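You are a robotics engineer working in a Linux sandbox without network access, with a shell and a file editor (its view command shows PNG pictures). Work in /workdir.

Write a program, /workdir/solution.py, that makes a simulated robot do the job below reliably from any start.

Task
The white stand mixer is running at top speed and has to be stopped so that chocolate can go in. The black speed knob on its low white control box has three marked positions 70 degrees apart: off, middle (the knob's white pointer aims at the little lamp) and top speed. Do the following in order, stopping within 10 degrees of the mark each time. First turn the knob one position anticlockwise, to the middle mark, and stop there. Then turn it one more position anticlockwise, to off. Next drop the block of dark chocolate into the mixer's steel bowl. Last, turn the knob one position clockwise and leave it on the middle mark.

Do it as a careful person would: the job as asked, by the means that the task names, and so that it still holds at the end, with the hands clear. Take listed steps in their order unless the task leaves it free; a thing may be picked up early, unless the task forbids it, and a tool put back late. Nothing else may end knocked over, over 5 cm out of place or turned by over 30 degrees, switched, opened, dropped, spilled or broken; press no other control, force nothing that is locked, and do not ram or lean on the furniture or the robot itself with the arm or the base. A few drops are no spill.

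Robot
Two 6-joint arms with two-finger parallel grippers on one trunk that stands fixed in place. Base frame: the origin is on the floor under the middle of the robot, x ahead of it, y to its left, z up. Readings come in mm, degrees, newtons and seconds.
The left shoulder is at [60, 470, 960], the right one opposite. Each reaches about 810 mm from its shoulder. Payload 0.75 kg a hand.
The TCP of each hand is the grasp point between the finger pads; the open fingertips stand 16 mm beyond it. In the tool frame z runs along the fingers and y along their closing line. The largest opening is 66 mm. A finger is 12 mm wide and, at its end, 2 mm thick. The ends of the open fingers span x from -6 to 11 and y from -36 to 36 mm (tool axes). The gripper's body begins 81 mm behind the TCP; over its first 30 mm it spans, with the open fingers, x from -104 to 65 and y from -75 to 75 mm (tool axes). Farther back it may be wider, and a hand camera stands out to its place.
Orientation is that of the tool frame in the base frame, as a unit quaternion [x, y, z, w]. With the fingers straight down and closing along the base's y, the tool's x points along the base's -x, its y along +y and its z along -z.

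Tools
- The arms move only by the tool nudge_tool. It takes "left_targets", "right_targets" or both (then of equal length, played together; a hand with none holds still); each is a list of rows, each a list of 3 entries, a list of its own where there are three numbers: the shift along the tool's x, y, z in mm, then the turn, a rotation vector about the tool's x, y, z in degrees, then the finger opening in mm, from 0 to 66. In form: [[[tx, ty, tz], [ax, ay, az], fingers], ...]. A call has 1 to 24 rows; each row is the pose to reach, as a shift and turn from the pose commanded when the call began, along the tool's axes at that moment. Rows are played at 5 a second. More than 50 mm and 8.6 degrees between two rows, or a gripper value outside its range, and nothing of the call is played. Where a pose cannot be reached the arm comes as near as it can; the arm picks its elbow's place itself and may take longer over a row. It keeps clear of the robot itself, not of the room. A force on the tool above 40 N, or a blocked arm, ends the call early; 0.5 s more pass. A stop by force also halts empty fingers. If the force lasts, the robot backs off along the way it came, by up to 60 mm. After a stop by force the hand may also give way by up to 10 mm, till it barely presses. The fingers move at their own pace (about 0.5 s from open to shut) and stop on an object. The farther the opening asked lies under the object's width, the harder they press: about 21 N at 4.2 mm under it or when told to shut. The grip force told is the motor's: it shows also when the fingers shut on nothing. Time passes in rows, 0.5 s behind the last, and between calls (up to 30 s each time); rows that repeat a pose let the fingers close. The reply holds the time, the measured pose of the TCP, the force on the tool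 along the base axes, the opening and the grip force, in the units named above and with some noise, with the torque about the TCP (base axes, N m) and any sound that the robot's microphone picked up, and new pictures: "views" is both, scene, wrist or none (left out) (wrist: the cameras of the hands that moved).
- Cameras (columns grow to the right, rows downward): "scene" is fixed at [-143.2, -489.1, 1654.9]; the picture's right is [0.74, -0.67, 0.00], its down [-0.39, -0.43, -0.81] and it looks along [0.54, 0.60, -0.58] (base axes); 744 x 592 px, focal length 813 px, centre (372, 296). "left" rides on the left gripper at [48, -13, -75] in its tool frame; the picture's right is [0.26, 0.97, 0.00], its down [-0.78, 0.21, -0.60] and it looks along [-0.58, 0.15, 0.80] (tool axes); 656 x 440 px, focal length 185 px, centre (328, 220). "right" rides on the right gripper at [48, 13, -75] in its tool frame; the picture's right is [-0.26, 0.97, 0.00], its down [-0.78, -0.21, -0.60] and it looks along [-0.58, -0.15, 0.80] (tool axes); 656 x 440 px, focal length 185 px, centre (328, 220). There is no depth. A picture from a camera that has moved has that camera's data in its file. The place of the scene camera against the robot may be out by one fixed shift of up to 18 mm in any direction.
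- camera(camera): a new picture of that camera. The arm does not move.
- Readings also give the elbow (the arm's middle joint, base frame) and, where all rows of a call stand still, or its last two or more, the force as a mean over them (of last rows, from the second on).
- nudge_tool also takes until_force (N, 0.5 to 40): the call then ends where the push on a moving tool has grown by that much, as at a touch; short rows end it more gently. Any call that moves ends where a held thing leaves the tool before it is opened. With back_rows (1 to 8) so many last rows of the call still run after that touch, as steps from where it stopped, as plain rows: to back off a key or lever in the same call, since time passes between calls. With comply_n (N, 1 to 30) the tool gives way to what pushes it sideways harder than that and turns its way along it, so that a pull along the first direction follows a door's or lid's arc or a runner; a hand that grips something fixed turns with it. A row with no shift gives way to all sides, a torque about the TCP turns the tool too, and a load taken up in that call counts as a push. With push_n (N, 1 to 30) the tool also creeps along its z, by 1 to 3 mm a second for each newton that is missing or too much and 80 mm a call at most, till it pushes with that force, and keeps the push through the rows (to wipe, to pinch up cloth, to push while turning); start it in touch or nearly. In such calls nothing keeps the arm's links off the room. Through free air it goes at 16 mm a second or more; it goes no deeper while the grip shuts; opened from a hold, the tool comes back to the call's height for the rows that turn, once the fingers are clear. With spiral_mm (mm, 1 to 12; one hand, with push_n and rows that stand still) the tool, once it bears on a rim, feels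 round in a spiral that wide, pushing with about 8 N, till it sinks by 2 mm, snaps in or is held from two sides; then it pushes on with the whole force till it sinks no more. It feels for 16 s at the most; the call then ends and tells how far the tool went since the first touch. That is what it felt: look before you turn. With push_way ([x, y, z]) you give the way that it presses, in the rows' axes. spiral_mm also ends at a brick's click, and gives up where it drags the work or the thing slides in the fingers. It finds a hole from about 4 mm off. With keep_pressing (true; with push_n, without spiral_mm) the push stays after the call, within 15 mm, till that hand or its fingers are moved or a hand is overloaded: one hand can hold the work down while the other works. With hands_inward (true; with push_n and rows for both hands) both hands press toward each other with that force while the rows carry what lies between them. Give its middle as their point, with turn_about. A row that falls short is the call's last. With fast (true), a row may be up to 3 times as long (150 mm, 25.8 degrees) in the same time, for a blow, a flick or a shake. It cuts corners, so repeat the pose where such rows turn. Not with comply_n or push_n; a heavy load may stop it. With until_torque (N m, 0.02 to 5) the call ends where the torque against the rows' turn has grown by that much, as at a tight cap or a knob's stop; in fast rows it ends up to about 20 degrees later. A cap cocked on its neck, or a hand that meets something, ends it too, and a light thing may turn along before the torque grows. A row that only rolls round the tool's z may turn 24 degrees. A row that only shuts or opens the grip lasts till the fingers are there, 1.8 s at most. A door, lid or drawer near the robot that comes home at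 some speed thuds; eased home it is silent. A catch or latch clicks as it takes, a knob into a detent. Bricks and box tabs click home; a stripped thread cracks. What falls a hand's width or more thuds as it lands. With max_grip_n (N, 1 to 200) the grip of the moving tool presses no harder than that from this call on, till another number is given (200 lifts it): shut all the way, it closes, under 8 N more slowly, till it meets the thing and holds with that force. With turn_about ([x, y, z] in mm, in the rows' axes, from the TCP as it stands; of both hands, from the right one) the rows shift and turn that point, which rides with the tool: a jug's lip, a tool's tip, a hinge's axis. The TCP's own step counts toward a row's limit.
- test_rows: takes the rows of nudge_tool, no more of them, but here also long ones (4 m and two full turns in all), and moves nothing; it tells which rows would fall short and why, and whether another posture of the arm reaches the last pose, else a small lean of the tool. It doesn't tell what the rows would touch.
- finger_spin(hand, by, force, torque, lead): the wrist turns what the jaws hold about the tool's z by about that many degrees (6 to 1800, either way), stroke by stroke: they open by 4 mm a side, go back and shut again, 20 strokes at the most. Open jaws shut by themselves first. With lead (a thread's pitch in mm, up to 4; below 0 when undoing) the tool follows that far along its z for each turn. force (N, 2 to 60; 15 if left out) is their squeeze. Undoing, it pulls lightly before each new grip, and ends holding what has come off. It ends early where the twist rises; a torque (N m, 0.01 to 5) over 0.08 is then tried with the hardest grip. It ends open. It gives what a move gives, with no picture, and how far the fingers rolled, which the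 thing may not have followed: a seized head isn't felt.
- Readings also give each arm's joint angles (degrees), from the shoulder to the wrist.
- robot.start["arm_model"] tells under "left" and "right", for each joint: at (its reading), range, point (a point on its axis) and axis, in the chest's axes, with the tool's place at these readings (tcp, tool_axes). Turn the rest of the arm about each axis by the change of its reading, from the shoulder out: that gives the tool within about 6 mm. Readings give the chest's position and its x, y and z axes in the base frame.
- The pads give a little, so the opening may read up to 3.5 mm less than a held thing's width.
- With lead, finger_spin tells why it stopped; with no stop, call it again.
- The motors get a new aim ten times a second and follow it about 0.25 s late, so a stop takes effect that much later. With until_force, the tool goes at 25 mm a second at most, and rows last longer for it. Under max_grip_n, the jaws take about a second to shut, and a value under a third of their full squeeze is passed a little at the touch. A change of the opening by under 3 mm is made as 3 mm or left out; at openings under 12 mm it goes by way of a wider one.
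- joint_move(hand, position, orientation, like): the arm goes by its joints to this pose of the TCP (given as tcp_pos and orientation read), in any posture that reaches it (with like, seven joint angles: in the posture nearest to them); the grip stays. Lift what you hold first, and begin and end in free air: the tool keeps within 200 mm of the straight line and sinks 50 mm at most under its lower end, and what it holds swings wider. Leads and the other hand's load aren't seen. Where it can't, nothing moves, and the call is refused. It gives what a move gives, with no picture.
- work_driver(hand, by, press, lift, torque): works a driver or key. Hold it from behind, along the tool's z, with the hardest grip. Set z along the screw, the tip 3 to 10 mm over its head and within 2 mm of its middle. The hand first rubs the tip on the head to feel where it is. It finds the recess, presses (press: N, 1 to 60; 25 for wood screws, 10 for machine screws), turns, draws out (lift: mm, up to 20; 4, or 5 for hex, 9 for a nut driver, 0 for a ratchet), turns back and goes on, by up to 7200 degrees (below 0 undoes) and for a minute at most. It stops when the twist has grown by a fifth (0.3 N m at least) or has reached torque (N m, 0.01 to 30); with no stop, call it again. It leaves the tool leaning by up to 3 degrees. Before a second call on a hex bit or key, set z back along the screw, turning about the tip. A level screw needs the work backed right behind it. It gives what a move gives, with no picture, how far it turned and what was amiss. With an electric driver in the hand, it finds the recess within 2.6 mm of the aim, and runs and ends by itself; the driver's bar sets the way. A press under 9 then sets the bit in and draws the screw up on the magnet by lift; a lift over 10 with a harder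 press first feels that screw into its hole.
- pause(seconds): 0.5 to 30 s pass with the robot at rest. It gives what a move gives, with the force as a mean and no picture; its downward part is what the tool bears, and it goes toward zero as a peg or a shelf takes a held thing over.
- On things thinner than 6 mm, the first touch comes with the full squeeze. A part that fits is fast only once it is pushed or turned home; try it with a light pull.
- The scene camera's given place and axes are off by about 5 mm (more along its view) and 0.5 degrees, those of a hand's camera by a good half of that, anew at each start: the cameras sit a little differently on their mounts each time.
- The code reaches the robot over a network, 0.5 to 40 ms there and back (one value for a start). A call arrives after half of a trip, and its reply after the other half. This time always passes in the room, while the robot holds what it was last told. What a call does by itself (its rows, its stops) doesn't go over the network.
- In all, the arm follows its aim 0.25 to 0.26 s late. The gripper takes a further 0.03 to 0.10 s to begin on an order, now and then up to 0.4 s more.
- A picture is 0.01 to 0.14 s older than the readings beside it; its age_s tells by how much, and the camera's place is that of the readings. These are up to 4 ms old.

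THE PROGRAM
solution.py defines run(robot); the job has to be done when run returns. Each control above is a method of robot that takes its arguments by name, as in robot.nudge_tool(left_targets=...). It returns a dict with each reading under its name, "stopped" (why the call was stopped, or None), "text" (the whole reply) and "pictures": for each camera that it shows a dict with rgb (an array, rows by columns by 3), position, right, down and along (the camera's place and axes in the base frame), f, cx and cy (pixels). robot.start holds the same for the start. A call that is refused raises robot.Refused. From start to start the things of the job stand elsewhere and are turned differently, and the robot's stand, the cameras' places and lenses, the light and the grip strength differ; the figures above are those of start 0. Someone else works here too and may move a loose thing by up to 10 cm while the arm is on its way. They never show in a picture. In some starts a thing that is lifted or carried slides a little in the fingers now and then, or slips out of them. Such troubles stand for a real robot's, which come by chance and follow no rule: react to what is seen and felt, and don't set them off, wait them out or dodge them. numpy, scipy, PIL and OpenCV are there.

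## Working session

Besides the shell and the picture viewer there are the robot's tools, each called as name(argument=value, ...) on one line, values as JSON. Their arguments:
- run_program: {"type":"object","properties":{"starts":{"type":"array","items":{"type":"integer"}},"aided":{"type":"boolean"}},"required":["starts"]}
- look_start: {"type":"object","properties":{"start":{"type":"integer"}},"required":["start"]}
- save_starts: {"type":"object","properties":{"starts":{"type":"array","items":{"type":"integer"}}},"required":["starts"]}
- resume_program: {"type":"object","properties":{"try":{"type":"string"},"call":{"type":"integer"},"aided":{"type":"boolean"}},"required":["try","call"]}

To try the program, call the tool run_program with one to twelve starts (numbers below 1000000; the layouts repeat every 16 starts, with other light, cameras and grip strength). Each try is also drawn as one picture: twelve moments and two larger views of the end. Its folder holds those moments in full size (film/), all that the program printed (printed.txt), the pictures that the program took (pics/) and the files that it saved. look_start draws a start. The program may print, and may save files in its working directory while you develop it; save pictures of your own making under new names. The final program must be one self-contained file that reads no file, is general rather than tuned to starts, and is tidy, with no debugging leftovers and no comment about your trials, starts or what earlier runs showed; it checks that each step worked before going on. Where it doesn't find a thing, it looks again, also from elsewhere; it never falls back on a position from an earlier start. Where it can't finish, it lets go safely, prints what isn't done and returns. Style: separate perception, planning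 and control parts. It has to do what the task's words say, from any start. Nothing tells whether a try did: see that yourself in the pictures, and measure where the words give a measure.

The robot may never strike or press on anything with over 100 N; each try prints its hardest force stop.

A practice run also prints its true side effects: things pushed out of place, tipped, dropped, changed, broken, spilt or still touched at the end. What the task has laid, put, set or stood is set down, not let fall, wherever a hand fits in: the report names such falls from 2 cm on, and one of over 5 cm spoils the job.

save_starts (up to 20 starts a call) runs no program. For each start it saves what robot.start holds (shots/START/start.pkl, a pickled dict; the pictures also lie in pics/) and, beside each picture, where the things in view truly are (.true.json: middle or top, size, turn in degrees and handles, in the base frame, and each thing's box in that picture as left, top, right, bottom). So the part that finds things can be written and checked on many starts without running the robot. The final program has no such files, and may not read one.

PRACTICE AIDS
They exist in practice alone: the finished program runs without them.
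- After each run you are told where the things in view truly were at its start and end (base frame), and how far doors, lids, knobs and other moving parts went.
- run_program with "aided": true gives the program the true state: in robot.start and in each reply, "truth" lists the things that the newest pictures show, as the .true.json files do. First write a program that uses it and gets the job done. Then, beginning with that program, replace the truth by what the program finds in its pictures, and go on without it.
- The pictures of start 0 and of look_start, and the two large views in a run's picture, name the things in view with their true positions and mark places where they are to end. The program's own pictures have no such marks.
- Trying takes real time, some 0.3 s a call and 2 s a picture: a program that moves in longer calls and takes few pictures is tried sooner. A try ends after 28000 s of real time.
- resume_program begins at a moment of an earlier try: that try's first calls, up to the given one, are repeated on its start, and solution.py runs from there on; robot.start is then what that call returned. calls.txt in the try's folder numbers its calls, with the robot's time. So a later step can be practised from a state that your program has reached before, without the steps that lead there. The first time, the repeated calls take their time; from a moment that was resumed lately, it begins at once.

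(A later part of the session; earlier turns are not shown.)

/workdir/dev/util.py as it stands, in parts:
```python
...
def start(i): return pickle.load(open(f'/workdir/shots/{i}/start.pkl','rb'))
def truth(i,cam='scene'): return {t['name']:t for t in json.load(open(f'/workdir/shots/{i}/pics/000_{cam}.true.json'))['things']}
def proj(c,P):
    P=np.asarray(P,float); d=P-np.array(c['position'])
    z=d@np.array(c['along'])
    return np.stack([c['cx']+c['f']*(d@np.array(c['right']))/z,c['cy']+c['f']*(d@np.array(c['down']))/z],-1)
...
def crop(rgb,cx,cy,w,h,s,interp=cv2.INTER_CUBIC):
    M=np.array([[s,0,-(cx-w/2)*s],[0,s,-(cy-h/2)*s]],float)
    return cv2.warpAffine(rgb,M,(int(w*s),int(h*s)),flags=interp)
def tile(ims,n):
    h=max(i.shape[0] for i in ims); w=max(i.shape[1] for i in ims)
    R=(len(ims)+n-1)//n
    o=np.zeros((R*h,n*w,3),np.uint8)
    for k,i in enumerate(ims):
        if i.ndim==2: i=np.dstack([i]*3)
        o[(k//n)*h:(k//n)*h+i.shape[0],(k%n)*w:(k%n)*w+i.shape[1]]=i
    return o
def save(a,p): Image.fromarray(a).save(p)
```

View /workdir/dev/a.png

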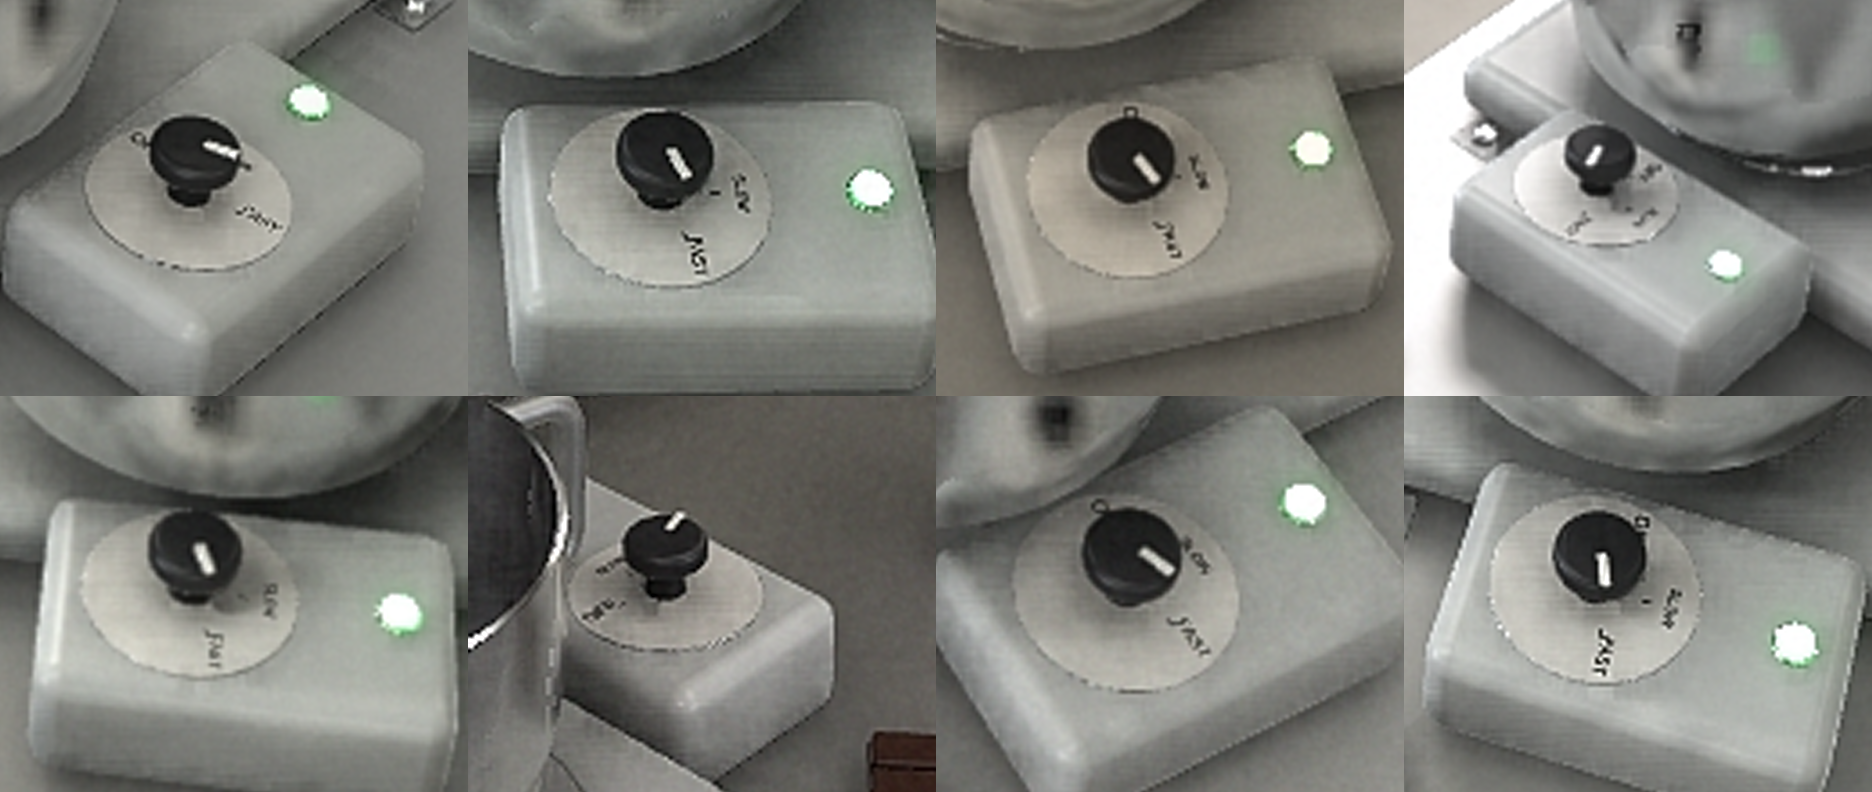

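```bash
cd /workdir/dev; cat > calib.py <<'E'
from util import *
from scipy.optimize import least_squares
from scipy.spatial.transform import Rotation as Rot
def boxpts(t):
    c=np.array(t['centre']); s=np.array(t['size'])/2; a=np.radians(t['yaw'])
    R=np.array([[np.cos(a),-np.sin(a),0],[np.sin(a),np.cos(a),0],[0,0,1]])
    return c+np.array([[x,y,z] for x in(-1,1) for y in(-1,1) for z in(-1,1)])*s@R.T
def circ(c,r,z,n=72):
    a=np.linspace(0,2*np.pi,n,endpoint=False)
    return np.stack([c[0]+r*np.cos(a),c[1]+r*np.sin(a),np.full(n,float(z))],1)
def bowlc(t):
    a=np.radians(t['yaw']); return np.array(t['centre'][:2])+23*np.array([np.cos(a),np.sin(a)])
def adj(c,p):
    R=Rot.from_rotvec(p[3:]).as_matrix(); d=dict(c)
    d['position']=np.array(c['position'])+p[:3]
    for k in('right','down','along'): d[k]=R@np.array(c[k])
    return d
def truecam(i,verbose=False):
    c=start(i)['pictures']['scene']; T=truth(i)
    items=[]
    for n,t in T.items():
        if n=='chocolate block': P=boxpts(t); P=np.array(t['centre'])+(P-t['centre'])*[.97,.97,.95]
        elif n=='lid': P=np.vstack([circ(t['centre'],13.5,z) for z in t['foot_top_z']])
        elif n.endswith('dial'): P=np.vstack([circ(t['centre'],15,z) for z in (926,937)]+[circ(t['centre'],6,915)])
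        else: continue
        items.append((P,np.array(t['box'],float)))
    def res(p):
        d=adj(c,p); r=[]
        for P,b in items:
            uv=proj(d,P); e=np.r_[uv.min(0),uv.max(0)]-b
            ok=(b>1).all() and b[2]<742 and b[3]<590
            r+=list((e[:2]+e[2:])/2/0.5*ok)
        return np.r_[r,p[:3]/10,p[3:]/0.009]
    s=least_squares(res,np.zeros(6),x_scale=[10]*3+[.01]*3,loss='soft_l1')
    if verbose: print(i,s.x[:3].round(1),np.degrees(s.x[3:]).round(2),s.fun[:-6].round(1))
    return adj(c,s.x)
if __name__=='__main__':
    cams={i:truecam(i,True) for i in range(20)}
    pickle.dump(cams,open('cams.pkl','wb'))
E
python3 calib.py
cat > ov.py <<'E'
from calib import *
import sys
cams=pickle.load(open('cams.pkl','rb'))
def boxw(lo,hi):
    L=[]
    for a in range(3):
        b,c=(a+1)%3,(a+2)%3
        for u in(lo,hi):
            for v in(lo,hi):
                p=np.zeros((2,3)); p[:,a]=[lo[a],hi[a]]; p[:,b]=u[b]; p[:,c]=v[c]; L.append(p)
    return L
def draw(i,S=2):
    c=cams[i]; T=truth(i); K=np.array(T['cream mixer speed dial']['centre'])*[1,1,0]
    im=cv2.resize(c['rgb'],None,fx=S,fy=S,interpolation=cv2.INTER_CUBIC)
    L=[]
    L+=[K+p for p in boxw([-78,155-58,1110],[240,155+58,1228])]
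    L+=[K+p for p in boxw([-40,-45,860],[90,45,908])]
    L+=[K+p for p in boxw([-125,155-110,860],[240,155+110,890])]
    L+=[K+p for p in boxw([125,155-55,890],[225,155+55,1110])]
    L+=[K+np.array([[-121,155-40,1185],[-121,155+40,1185]])]
    L+=[K+np.array([[-5,155,900],[-5,155,1110]])]
    bc=bowlc(T['cream mixer bowl'])
    for P in (circ(bc,104,1025),circ(K,35,909),circ(K,15,937),circ(K+[65,0,0],6,910)): L.append(np.vstack([P,P[:1]]))
    for P in L:
        cv2.polylines(im,[((proj(c,P)*S-0.5)*16).astype(np.int32)],False,(255,0,0),1,cv2.LINE_AA,4)
    u=proj(c,K+[50,120,1030])*S
    return crop(im,u[0],u[1],900,900,1)
save(tile([draw(int(i)) for i in sys.argv[1:]],2),'a.png')
E
python3 ov.py 0 10 11 7
```

```text
0 [ 2.1 -7.2 -6.7] [ 0.   -0.17 -0.18] [-0.4 -0.2  0.5 -0.1 -0.1  0.4]
1 [ 3.   2.1 -1.3] [ 0.02 -0.15  0.05] [-0.1  0.   0.2 -0.  -0.   0. ]
2 [-6.1 -4.  -1.8] [-0.22  0.21  0.06] [-0.2 -0.6  0.2  0.7]
3 [-0.8 -1.3 -3.5] [ 0.01 -0.38  0.08] [-0.3 -0.5  0.8  0.1 -0.3  0.3]
4 [-2.1 -6.4  1.3] [-0.37 -0.04 -0.19] [ 0.2 -0.8  0.   0.8 -0.2  0. ]
5 [ -7.8   0.2 -14.2] [ 0.08 -0.15  0.11] [-0.4  0.2  0.9 -0.5 -0.3  0.3]
6 [ 2.1 -3.1 -1.6] [ 0.07 -0.28  0.24] [-0.2 -0.3  0.3  0.1 -0.   0.1]
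7 [15.7 -0.4  2.3] [-0.19 -0.12  0.18] [  0.4  -0.6 -22.3   0.7   0.7  -0. ]
8 [ 0.7 -3.   5.6] [ 0.26 -0.52 -0.18] [-0.2 -0.5  0.2  0.  -0.   0.4]Traceback (most recent call last):
  File "/workdir/dev/calib.py", line 38, in <module>
    cams={i:truecam(i,True) for i in range(20)}
            ~~~~~~~^^^^^^^^
  File "/workdir/dev/calib.py", line 26, in truecam
    items.append((P,np.array(t['box'],float)))
                             ~^^^^^^^
KeyError: 'box'
Traceback (most recent call last):
  File "/workdir/dev/ov.py", line 3, in <module>
    cams=pickle.load(open('cams.pkl','rb'))
                     ~~~~^^^^^^^^^^^^^^^^^
FileNotFoundError: [Errno 2] No such file or directory: 'cams.pkl'
```

View /workdir/dev/a.png

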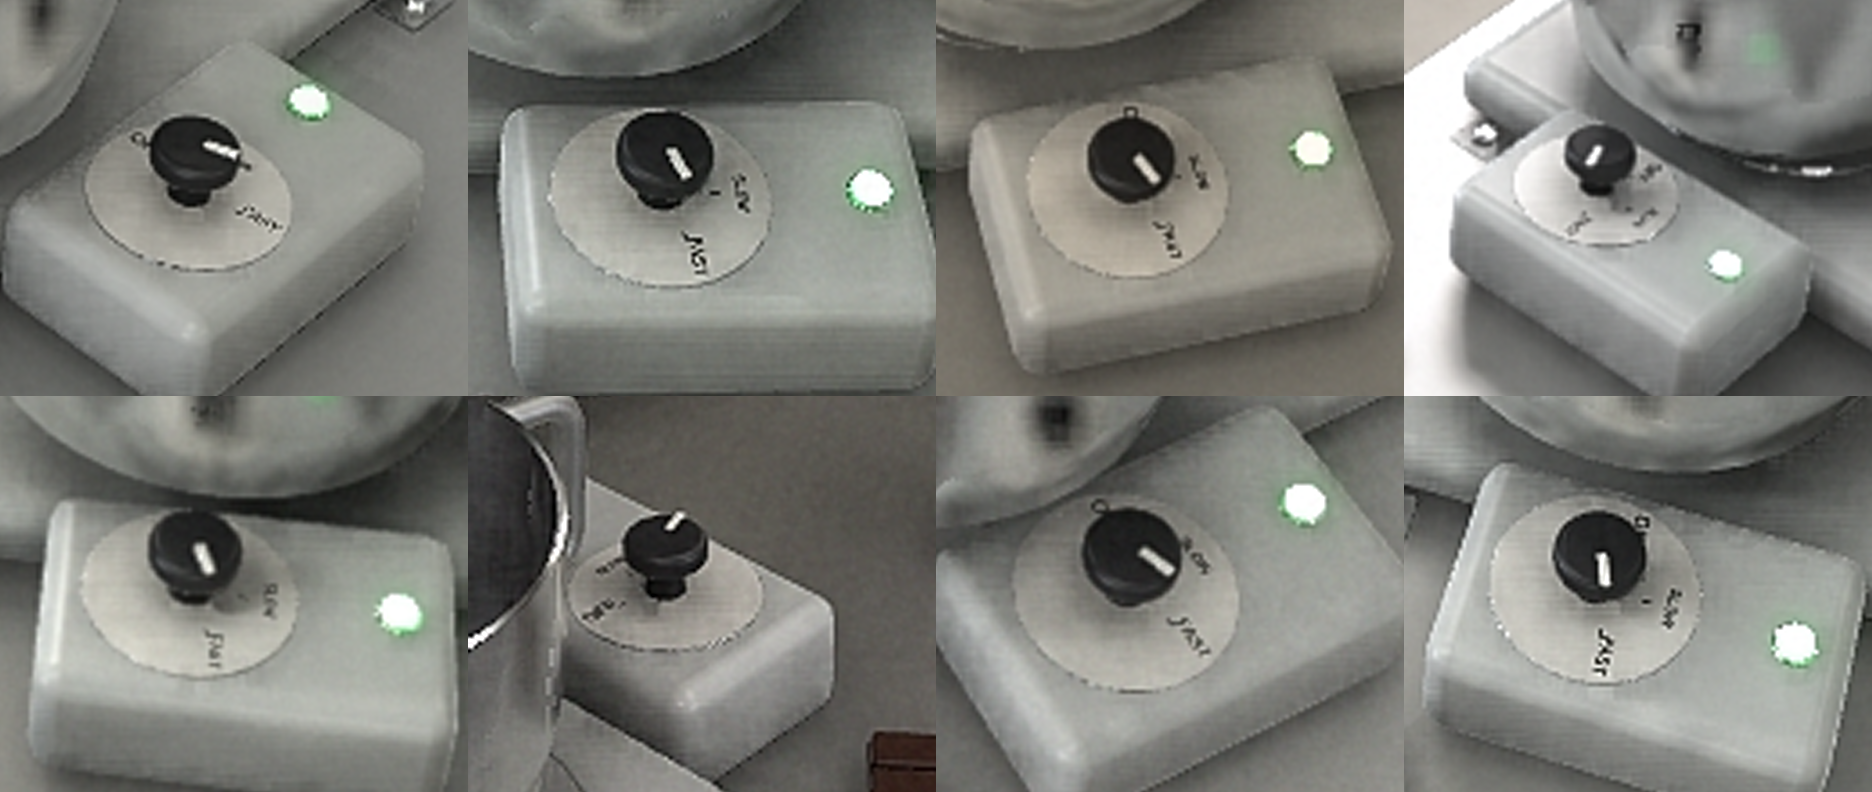

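```bash
cd /workdir/dev; sed -i "s/        if n=='chocolate block': P=/        if 'box' not in t: continue\n        if n=='chocolate block': P=/" calib.py; python3 calib.py | tail -11; python3 ov.py 0 10 11 7
```

```text
9 [ 0.1  0.4 -2.7] [-0.07  0.09  0.04] [-0.   0.1  0.  -0.1]
10 [-1.3 -4.6 -1.9] [ 0.49 -0.33  0.05] [-0.2 -0.5  0.4  0.  -0.2  0.3]
11 [ 1.3 -4.4 -4.8] [ 0.44 -0.07  0.04] [ 0.4 -1.2  0.1  0.6 -0.6  0.3]
12 [ 3.8 -3.2 -2.3] [ 0.24 -0.69  0.07] [-0.4 -0.5  0.5  0.1 -0.1  0.3]
13 [ 0.6  6.4 -9.5] [-0.04 -0.23  0.45] [-0.8 -0.1  0.8  0.1]
14 [ 1.4  2.2 -1.4] [-0.48 -0.27  0.41] [-0.1 -0.   0.3  0.4 -0.1 -0.3]
15 [ 7.2  2.5 -2.8] [ 0.14 -0.11 -0.25] [ 0.   0.3  0.  -0.3  0.   0. ]
16 [-2.5  2.1 -0.9] [ 0.11 -0.26 -0.02] [ 0.1 -1.3  0.4  0.6 -0.6  0.2]
17 [ -1.8  -0.5 -11.9] [-0.06 -0.2  -0.45] [-0.1  0.3  0.5 -0.2 -0.2 -0. ]
18 [ 0.7 -2.6 -1.9] [ 0.09 -1.01 -0.3 ] [ 0.  -0.3  0.4  0.1 -0.4  0.2]
19 [ -6.  -10.2   6.6] [-0.14 -0.03 -0.07] [ 0.3 -0.5 -0.2  0.5 -0.1 -0. ]
```

View /workdir/dev/a.png

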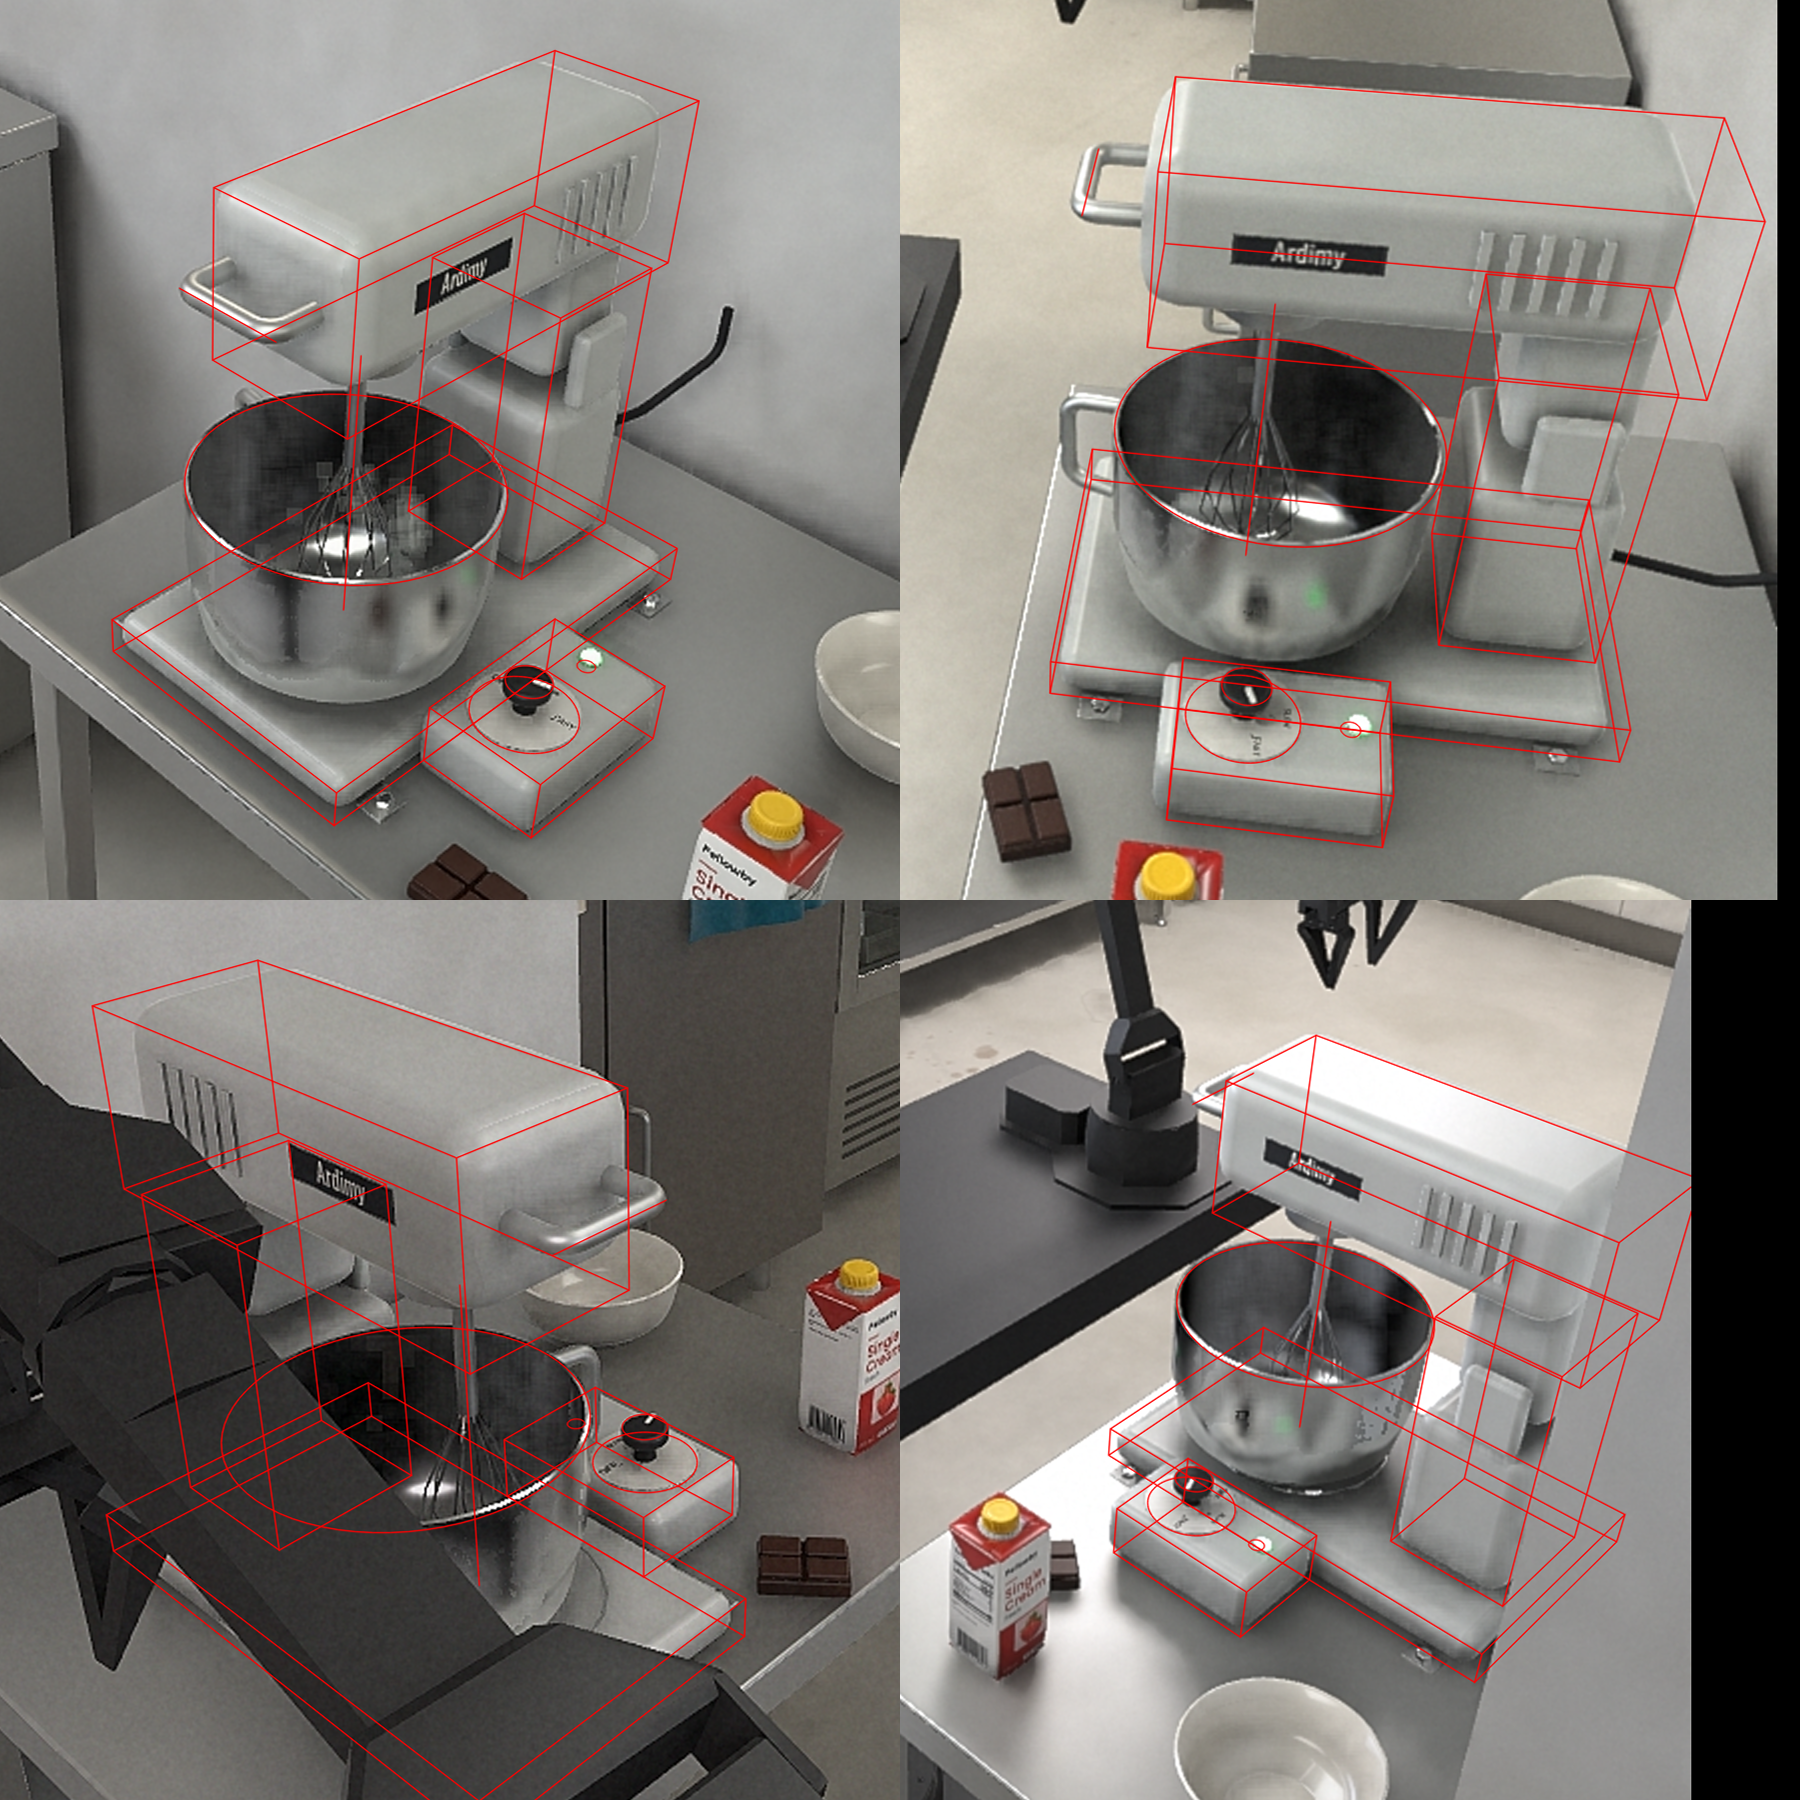

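```bash
cd /workdir
cat > dev/base.py <<'E'
import numpy as np, pickle
from scipy.spatial.transform import Rotation as Rot, Slerp
class Log:
    def __init__(s,robot):
        s.r=robot; s.log=[('start',{},robot.start)]; s.start=robot.start; s.Refused=robot.Refused
    def __getattr__(s,n):
        f=getattr(s.r,n)
        def g(**k):
            o=f(**k); s.log.append((n,k,o)); return o
        return g
    def dump(s): pickle.dump(s.log,open('log.pkl','wb'))
def ori(tilt,az,roll=0):
    t,a=np.radians([tilt,az])
    z=-np.array([np.sin(t)*np.cos(a),np.sin(t)*np.sin(a),np.cos(t)])
    y=np.array([np.sin(a),-np.cos(a),0])
    return np.column_stack([np.cross(y,z),y,z])@Rot.from_euler('z',roll,degrees=True).as_matrix()
class Arm:
    def __init__(s,r,h='right'):
        s.r=r; s.h=h; s.take(r.start); s.cp=s.p.copy(); s.cR=s.R.copy(); s.g=66
    def take(s,o):
        s.o=o; s.p=np.array(o[s.h+'_tcp_pos']); s.R=Rot.from_quat(o[s.h+'_orientation']).as_matrix()
    def rows(s,poses,g=None,**k):
        if g is not None: s.g=g
        rows=[[list(map(float,s.cR.T@(p-s.cp))),list(map(float,Rot.from_matrix(s.cR.T@R).as_rotvec(degrees=True))),float(s.g)] for p,R in poses]
        o=s.r.nudge_tool(**{s.h+'_targets':rows},**k); s.take(o); s.cp,s.cR=np.array(poses[-1][0],float),poses[-1][1]
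        print('t %.1f'%o['time'],'cmd',s.cp.round(1),'err',(s.p-s.cp).round(1),Rot.from_matrix(s.R@s.cR.T).as_rotvec(degrees=True).round(1),'F',o[s.h+'_force'],o[s.h+'_moment'],'w',o[s.h+'_grip_width'],o[s.h+'_grip_force'],'q',o[s.h+'_joint angles'],o['stopped'],[l for l in o['text'].split('\n') if not l.startswith(('left_','right_','time','chest'))])
        return o
    def go(s,p,R,g=None,step=35,astep=7,hold=1,**k):
        p=np.array(p,float); w=Rot.from_matrix(R@s.cR.T).as_rotvec()
        n=int(max(1,np.ceil(np.linalg.norm(p-s.cp)/step),np.ceil(np.degrees(np.linalg.norm(w))/astep)))
        P=[(s.cp+(p-s.cp)*i/n,Rot.from_rotvec(w*i/n).as_matrix()@s.cR) for i in range(1,n+1)]
        P+=[P[-1]]*hold
        while len(P)>24: s.rows(P[:20],g); P=P[20:]
        return s.rows(P,g,**k)
E
cat dev/base.py > solution.py; cat >> solution.py <<'E'
def run(robot):
    r=Log(robot); a=Arm(r)
    T={t['name']:t for t in robot.start['truth']}
    print(robot.start['truth'])
    K=np.array(T['cream mixer speed dial']['handles'][0])
    try:
        a.go([K[0]-140,K[1]-120,1150],ori(0,-140),views='both')
        a.go([K[0]-70,K[1]-70,1100],ori(10,-135),views='both')
        R=ori(25,-125); a.go(K-R[:,2]*120,R,views='both')
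        R=ori(35,-125); a.go(K-R[:,2]*80,R,views='both')
        a.go(a.cp,R,g=44,hold=3,views='wrist')
        a.go(a.cp,R,g=0,hold=4,views='wrist')
        a.go(a.cp,R,g=66,hold=4,views='wrist')
        R=ori(35,-90); a.go(K-R[:,2]*70,R,views='both')
        R=ori(35,-160); a.go(K-R[:,2]*70,R,views='both')
        R=ori(35,-125); a.go(K-R[:,2]*45,R,views='both')
        print(a.o['text'])
    finally: r.dump()
E
```

```text
(no output)
```

run_program(starts=[0], aided=true)

```text
start 0: the program ran to its end; ended at 18 s after 10 calls; force stops 0; side effects: none; picture: runs/002_start0/film.png
truly, at the start (base frame, mm): cream mixer speed dial middle [520.0, -75.0, 928.0], turned to 140.0 degrees (shut 0.0, open 140.0); chocolate block middle [409.0, -128.0, 868.0], turned -89.0 degrees; cream mixer bowl middle [504.0, 93.0, 958.0], turned -106.0 degrees; lid middle [485.0, -260.0, 991.0], turned -90.0 degrees; single cream carton middle [485.0, -260.0, 926.0], turned -90.0 degrees
truly, at the end (base frame, mm): cream mixer speed dial middle [520.0, -75.0, 928.0], turned to 140.0 degrees (shut 0.0, open 140.0); chocolate block middle [409.0, -128.0, 868.0], turned -89.0 degrees; cream mixer bowl middle [504.0, 93.0, 958.0], turned -106.0 degrees; lid middle [485.0, -260.0, 991.0], turned -90.0 degrees; single cream carton middle [485.0, -260.0, 926.0], turned -90.0 degrees; cream mixer whisk middle [515.0, 80.0, 962.0], turned to 35460.0 degrees (shut 0.0, open 360.0); cream dish middle [725.0, -240.0, 891.0], turned -90.0 degrees; cream mixer head middle [601.0, 80.0, 1169.0], turned to -0.0 degrees (shut 0.0, open 58.0)
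truly, parts that move: cream mixer speed dial turns from 0 (shut) to 140 (open) degrees: 140 at the start, 140 to 140 on the way, 140 at the end; cream mixer head turns from 0 (shut) to 58 (open) degrees: -0 at the start, -0 to -0 on the way, -0 at the end; cream mixer whisk turns from 0 (shut) to 360 (open) degrees: 13498.1 at the start, 13498.1 to 35460 on the way, 35460 at the end
 about the tool's z of: [190.0, -150.0]"]
t 6.4 cmd [ 493.7 -112.6  997.5] err [ -1.1   0.2 -20.8] [-1.5  1.7  0.3] F [16.0, 13.1, 1.2] [-0.24, 0.19, 0.08] w 65.9 0.0 q [35.7, 21.9, 0.0, 81.9, 15.1, 46.1, -27.1] None ["right joints allow a turn about the tool's z of: [200.0, -140.0]"]
t 7.9 cmd [ 493.7 -112.6  997.5] err [ -0.8  -0.7 -20.6] [-1.6  1.7  0. ] F [12.7, 8.5, -1.0] [0.05, 0.06, 0.03] w 44.1 0.2 q [35.7, 21.8, 0.0, 81.9, 14.9, 46.1, -26.7] None ["right joints allow a turn about the tool's z of: [200.0, -140.0]"]
t 9.7 cmd [ 493.7 -112.6  997.5] err [ -2.   -1.  -21.1] [-1.6  1.8  0. ] F [3.3, 3.0, -6.5] [0.18, -0.22, -0.11] w 0.0 15.8 q [35.7, 21.7, 0.0, 82.3, 15.1, 46.0, -26.9] None ["right joints allow a turn about the tool's z of: [200.0, -140.0]"]
t 11.6 cmd [ 493.7 -112.6  997.5] err [ -1.   -2.  -20.7] [-1.9  1.4  0.3] F [5.6, 4.0, -4.3] [0.18, -0.19, -0.05] w 65.7 0.0 q [35.7, 21.6, 0.0, 82.3, 14.6, 45.9, -26.9] None ["right joints allow a turn about the tool's z of: [200.0, -140.0]"]
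t 13.6 cmd [ 520.  -115.2  989.3] err [-2.2 -1.2 -4.9] [-0.7  0.3 -0. ] F [-21.0, -10.7, -4.4] [0.0, -0.26, -0.23] w 65.7 0.0 q [27.7, 34.5, 0.0, 60.0, 31.9, 71.1, -68.9] None ["right joints allow a turn about the tool's z of: [240.0, -100.0]"]
t 16.3 cmd [482.3 -88.7 989.3] err [-1.4 -2.9 -9.1] [-1.   0.5  0.1] F [-9.0, -11.9, -5.0] [0.29, -0.12, 0.1] w 65.7 0.2 q [47.3, 23.1, 0.0, 79.9, -20.9, 48.1, 36.8] None ["right joints allow a turn about the tool's z of: [130.0, -210.0]"]
t 18.1 cmd [505.2 -96.1 968.9] err [-1.2 -1.1 -3. ] [-0.6  0.   0.1] F [-15.2, -9.7, -3.4] [0.11, -0.3, -0.04] w 65.7 0.1 q [36.5, 25.1, 0.0, 79.5, 14.8, 43.3, -26.6] None ["right joints allow a turn about the tool's z of: [200.0, -140.0]"]
time: 18.1
left_tcp_pos: [300.2, 470.0, 1158.1]
left_orientation: [0.001, 1.0, 0.0, -0.003]
left_force: [0.7, -1.0, 0.2]
left_moment: [-0.03, 0.01, -0.01]
left_grip_width: 65.9
left_grip_force: 0.0
left_joint angles: [0.0, -19.3, 0.0, 90.9, 0.0, 108.8, -0.2]
left_elbow: [17.0, 470.0, 1263.0]
right_tcp_pos: [504.0, -97.2, 965.9]
right_orientation: [-0.442, 0.846, 0.135, 0.264]
right_force: [-15.2, -9.7, -3.4]
right_moment: [0.11, -0.3, -0.04]
right_grip_width: 65.7
right_grip_force: 0.1
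right_joint angles: [36.5, 25.1, 0.0, 79.5, 14.8, 43.3, -26.6]
right_elbow: [205.2, -362.0, 1205.9]
right joints allow a turn about the tool's z of: [200.0, -140.0]
chest position: [-0.2, -0.0, 959.9]
chest axes: [[1.0, 0.0, 0.0], [0.0, 1.0, 0.0], [0.0, 0.0, 1.0]]
```

```bash
cd /workdir; ls runs/002_start0 runs/002_start0/pics; tail -n +2 runs/002_start0/printed.txt | head -5 | cut -c1-250; cat runs/002_start0/calls.txt | cut -c1-200; cd dev; python3 -c "
from util import *
L=pickle.load(open('../runs/002_start0/log.pkl','rb'))
ims=[o['pictures']['right']['rgb'] for n,k,o in L[1:] if 'right' in o['pictures']]
save(tile([ims[i] for i in (0,1,2,3,4,5,7,8,9)],3),'a.png')
ims=[o['pictures']['scene']['rgb'] for n,k,o in L[1:] if 'scene' in o['pictures']]
save(tile([ims[i] for i in (0,2,3,4,5,6)],3),'b.png')
"
```

```text
runs/002_start0:
calls.txt
film
film.png
log.pkl
pics
printed.txt
solution.py

runs/002_start0/pics:
000_left.json
000_left.png
000_right.json
000_right.png
000_scene.json
000_scene.png
001_right.json
001_right.png
001_scene.json
001_scene.png
002_right.json
002_right.png
002_scene.json
002_scene.png
003_right.json
003_right.png
003_scene.json
003_scene.png
004_right.json
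004_right.png
004_scene.json
004_scene.png
005_right.json
005_right.png
006_right.json
006_right.png
007_right.json
007_right.png
009_right.json
009_right.png
009_scene.json
009_scene.png
010_right.json
010_right.png
010_scene.json
010_scene.png
011_right.json
011_right.png
011_scene.json
011_scene.png
t 2.5 cmd [ 380. -195. 1150.] err [ 1.3 -2.7 -0.9] [-0.6  0.  -0.3] F [-16.5, -13.1, -14.8] [-0.09, -0.02, -0.04] w 65.9 0.1 q [40.5, 17.8, 0.0, 48.4, -0.5, 114.3, 0.6] None ["right joints allow a turn about the tool's z of: [170.0, -170.0]"]
t 3.9 cmd [ 450. -145. 1100.] err [-1.8 -0.6 -2.7] [-0.9  0.6 -0.2] F [-19.0, -15.2, -11.8] [-0.25, 0.18, -0.09] w 65.9 0.0 q [39.7, 27.3, 0.0, 44.2, 0.5, 99.6, -5.0] None ["right joints allow a turn about the tool's z of: [180.0, -170.0]"]
t 5.2 cmd [ 490.9 -116.5 1040.8] err [ -0.2   2.2 -17.8] [-1.7  1.5 -0. ] F [18.8, 14.2, 5.9] [-0.24, 0.24, -0.02] w 65.9 0.2 q [37.0, 26.0, 0.0, 63.2, 7.5, 69.3, -19.2] None ["right joints allow a turn about the tool's z of: [190.0, -150.0]"]
t 6.4 cmd [ 493.7 -112.6  997.5] err [ -1.1   0.2 -20.8] [-1.5  1.7  0.3] F [16.0, 13.1, 1.2] [-0.24, 0.19, 0.08] w 65.9 0.0 q [35.7, 21.9, 0.0, 81.9, 15.1, 46.1, -27.1] None ["right joints allow a turn about the tool's z of: [200.0, -140.0]"]
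t 7.9 cmd [ 493.7 -112.6  997.5] err [ -0.8  -0.7 -20.6] [-1.6  1.7  0. ] F [12.7, 8.5, -1.0] [0.05, 0.06, 0.03] w 44.1 0.2 q [35.7, 21.8, 0.0, 81.9, 14.9, 46.1, -26.7] None ["right joints allow a turn about the tool's z of: [200.0, -140.0]"]
1 2.5 s nudge_tool
2 3.9 s nudge_tool
3 5.2 s nudge_tool
4 6.4 s nudge_tool
5 7.9 s nudge_tool
6 9.7 s nudge_tool
7 11.6 s nudge_tool
8 13.6 s nudge_tool
9 16.3 s nudge_tool
10 18.1 s nudge_tool
```

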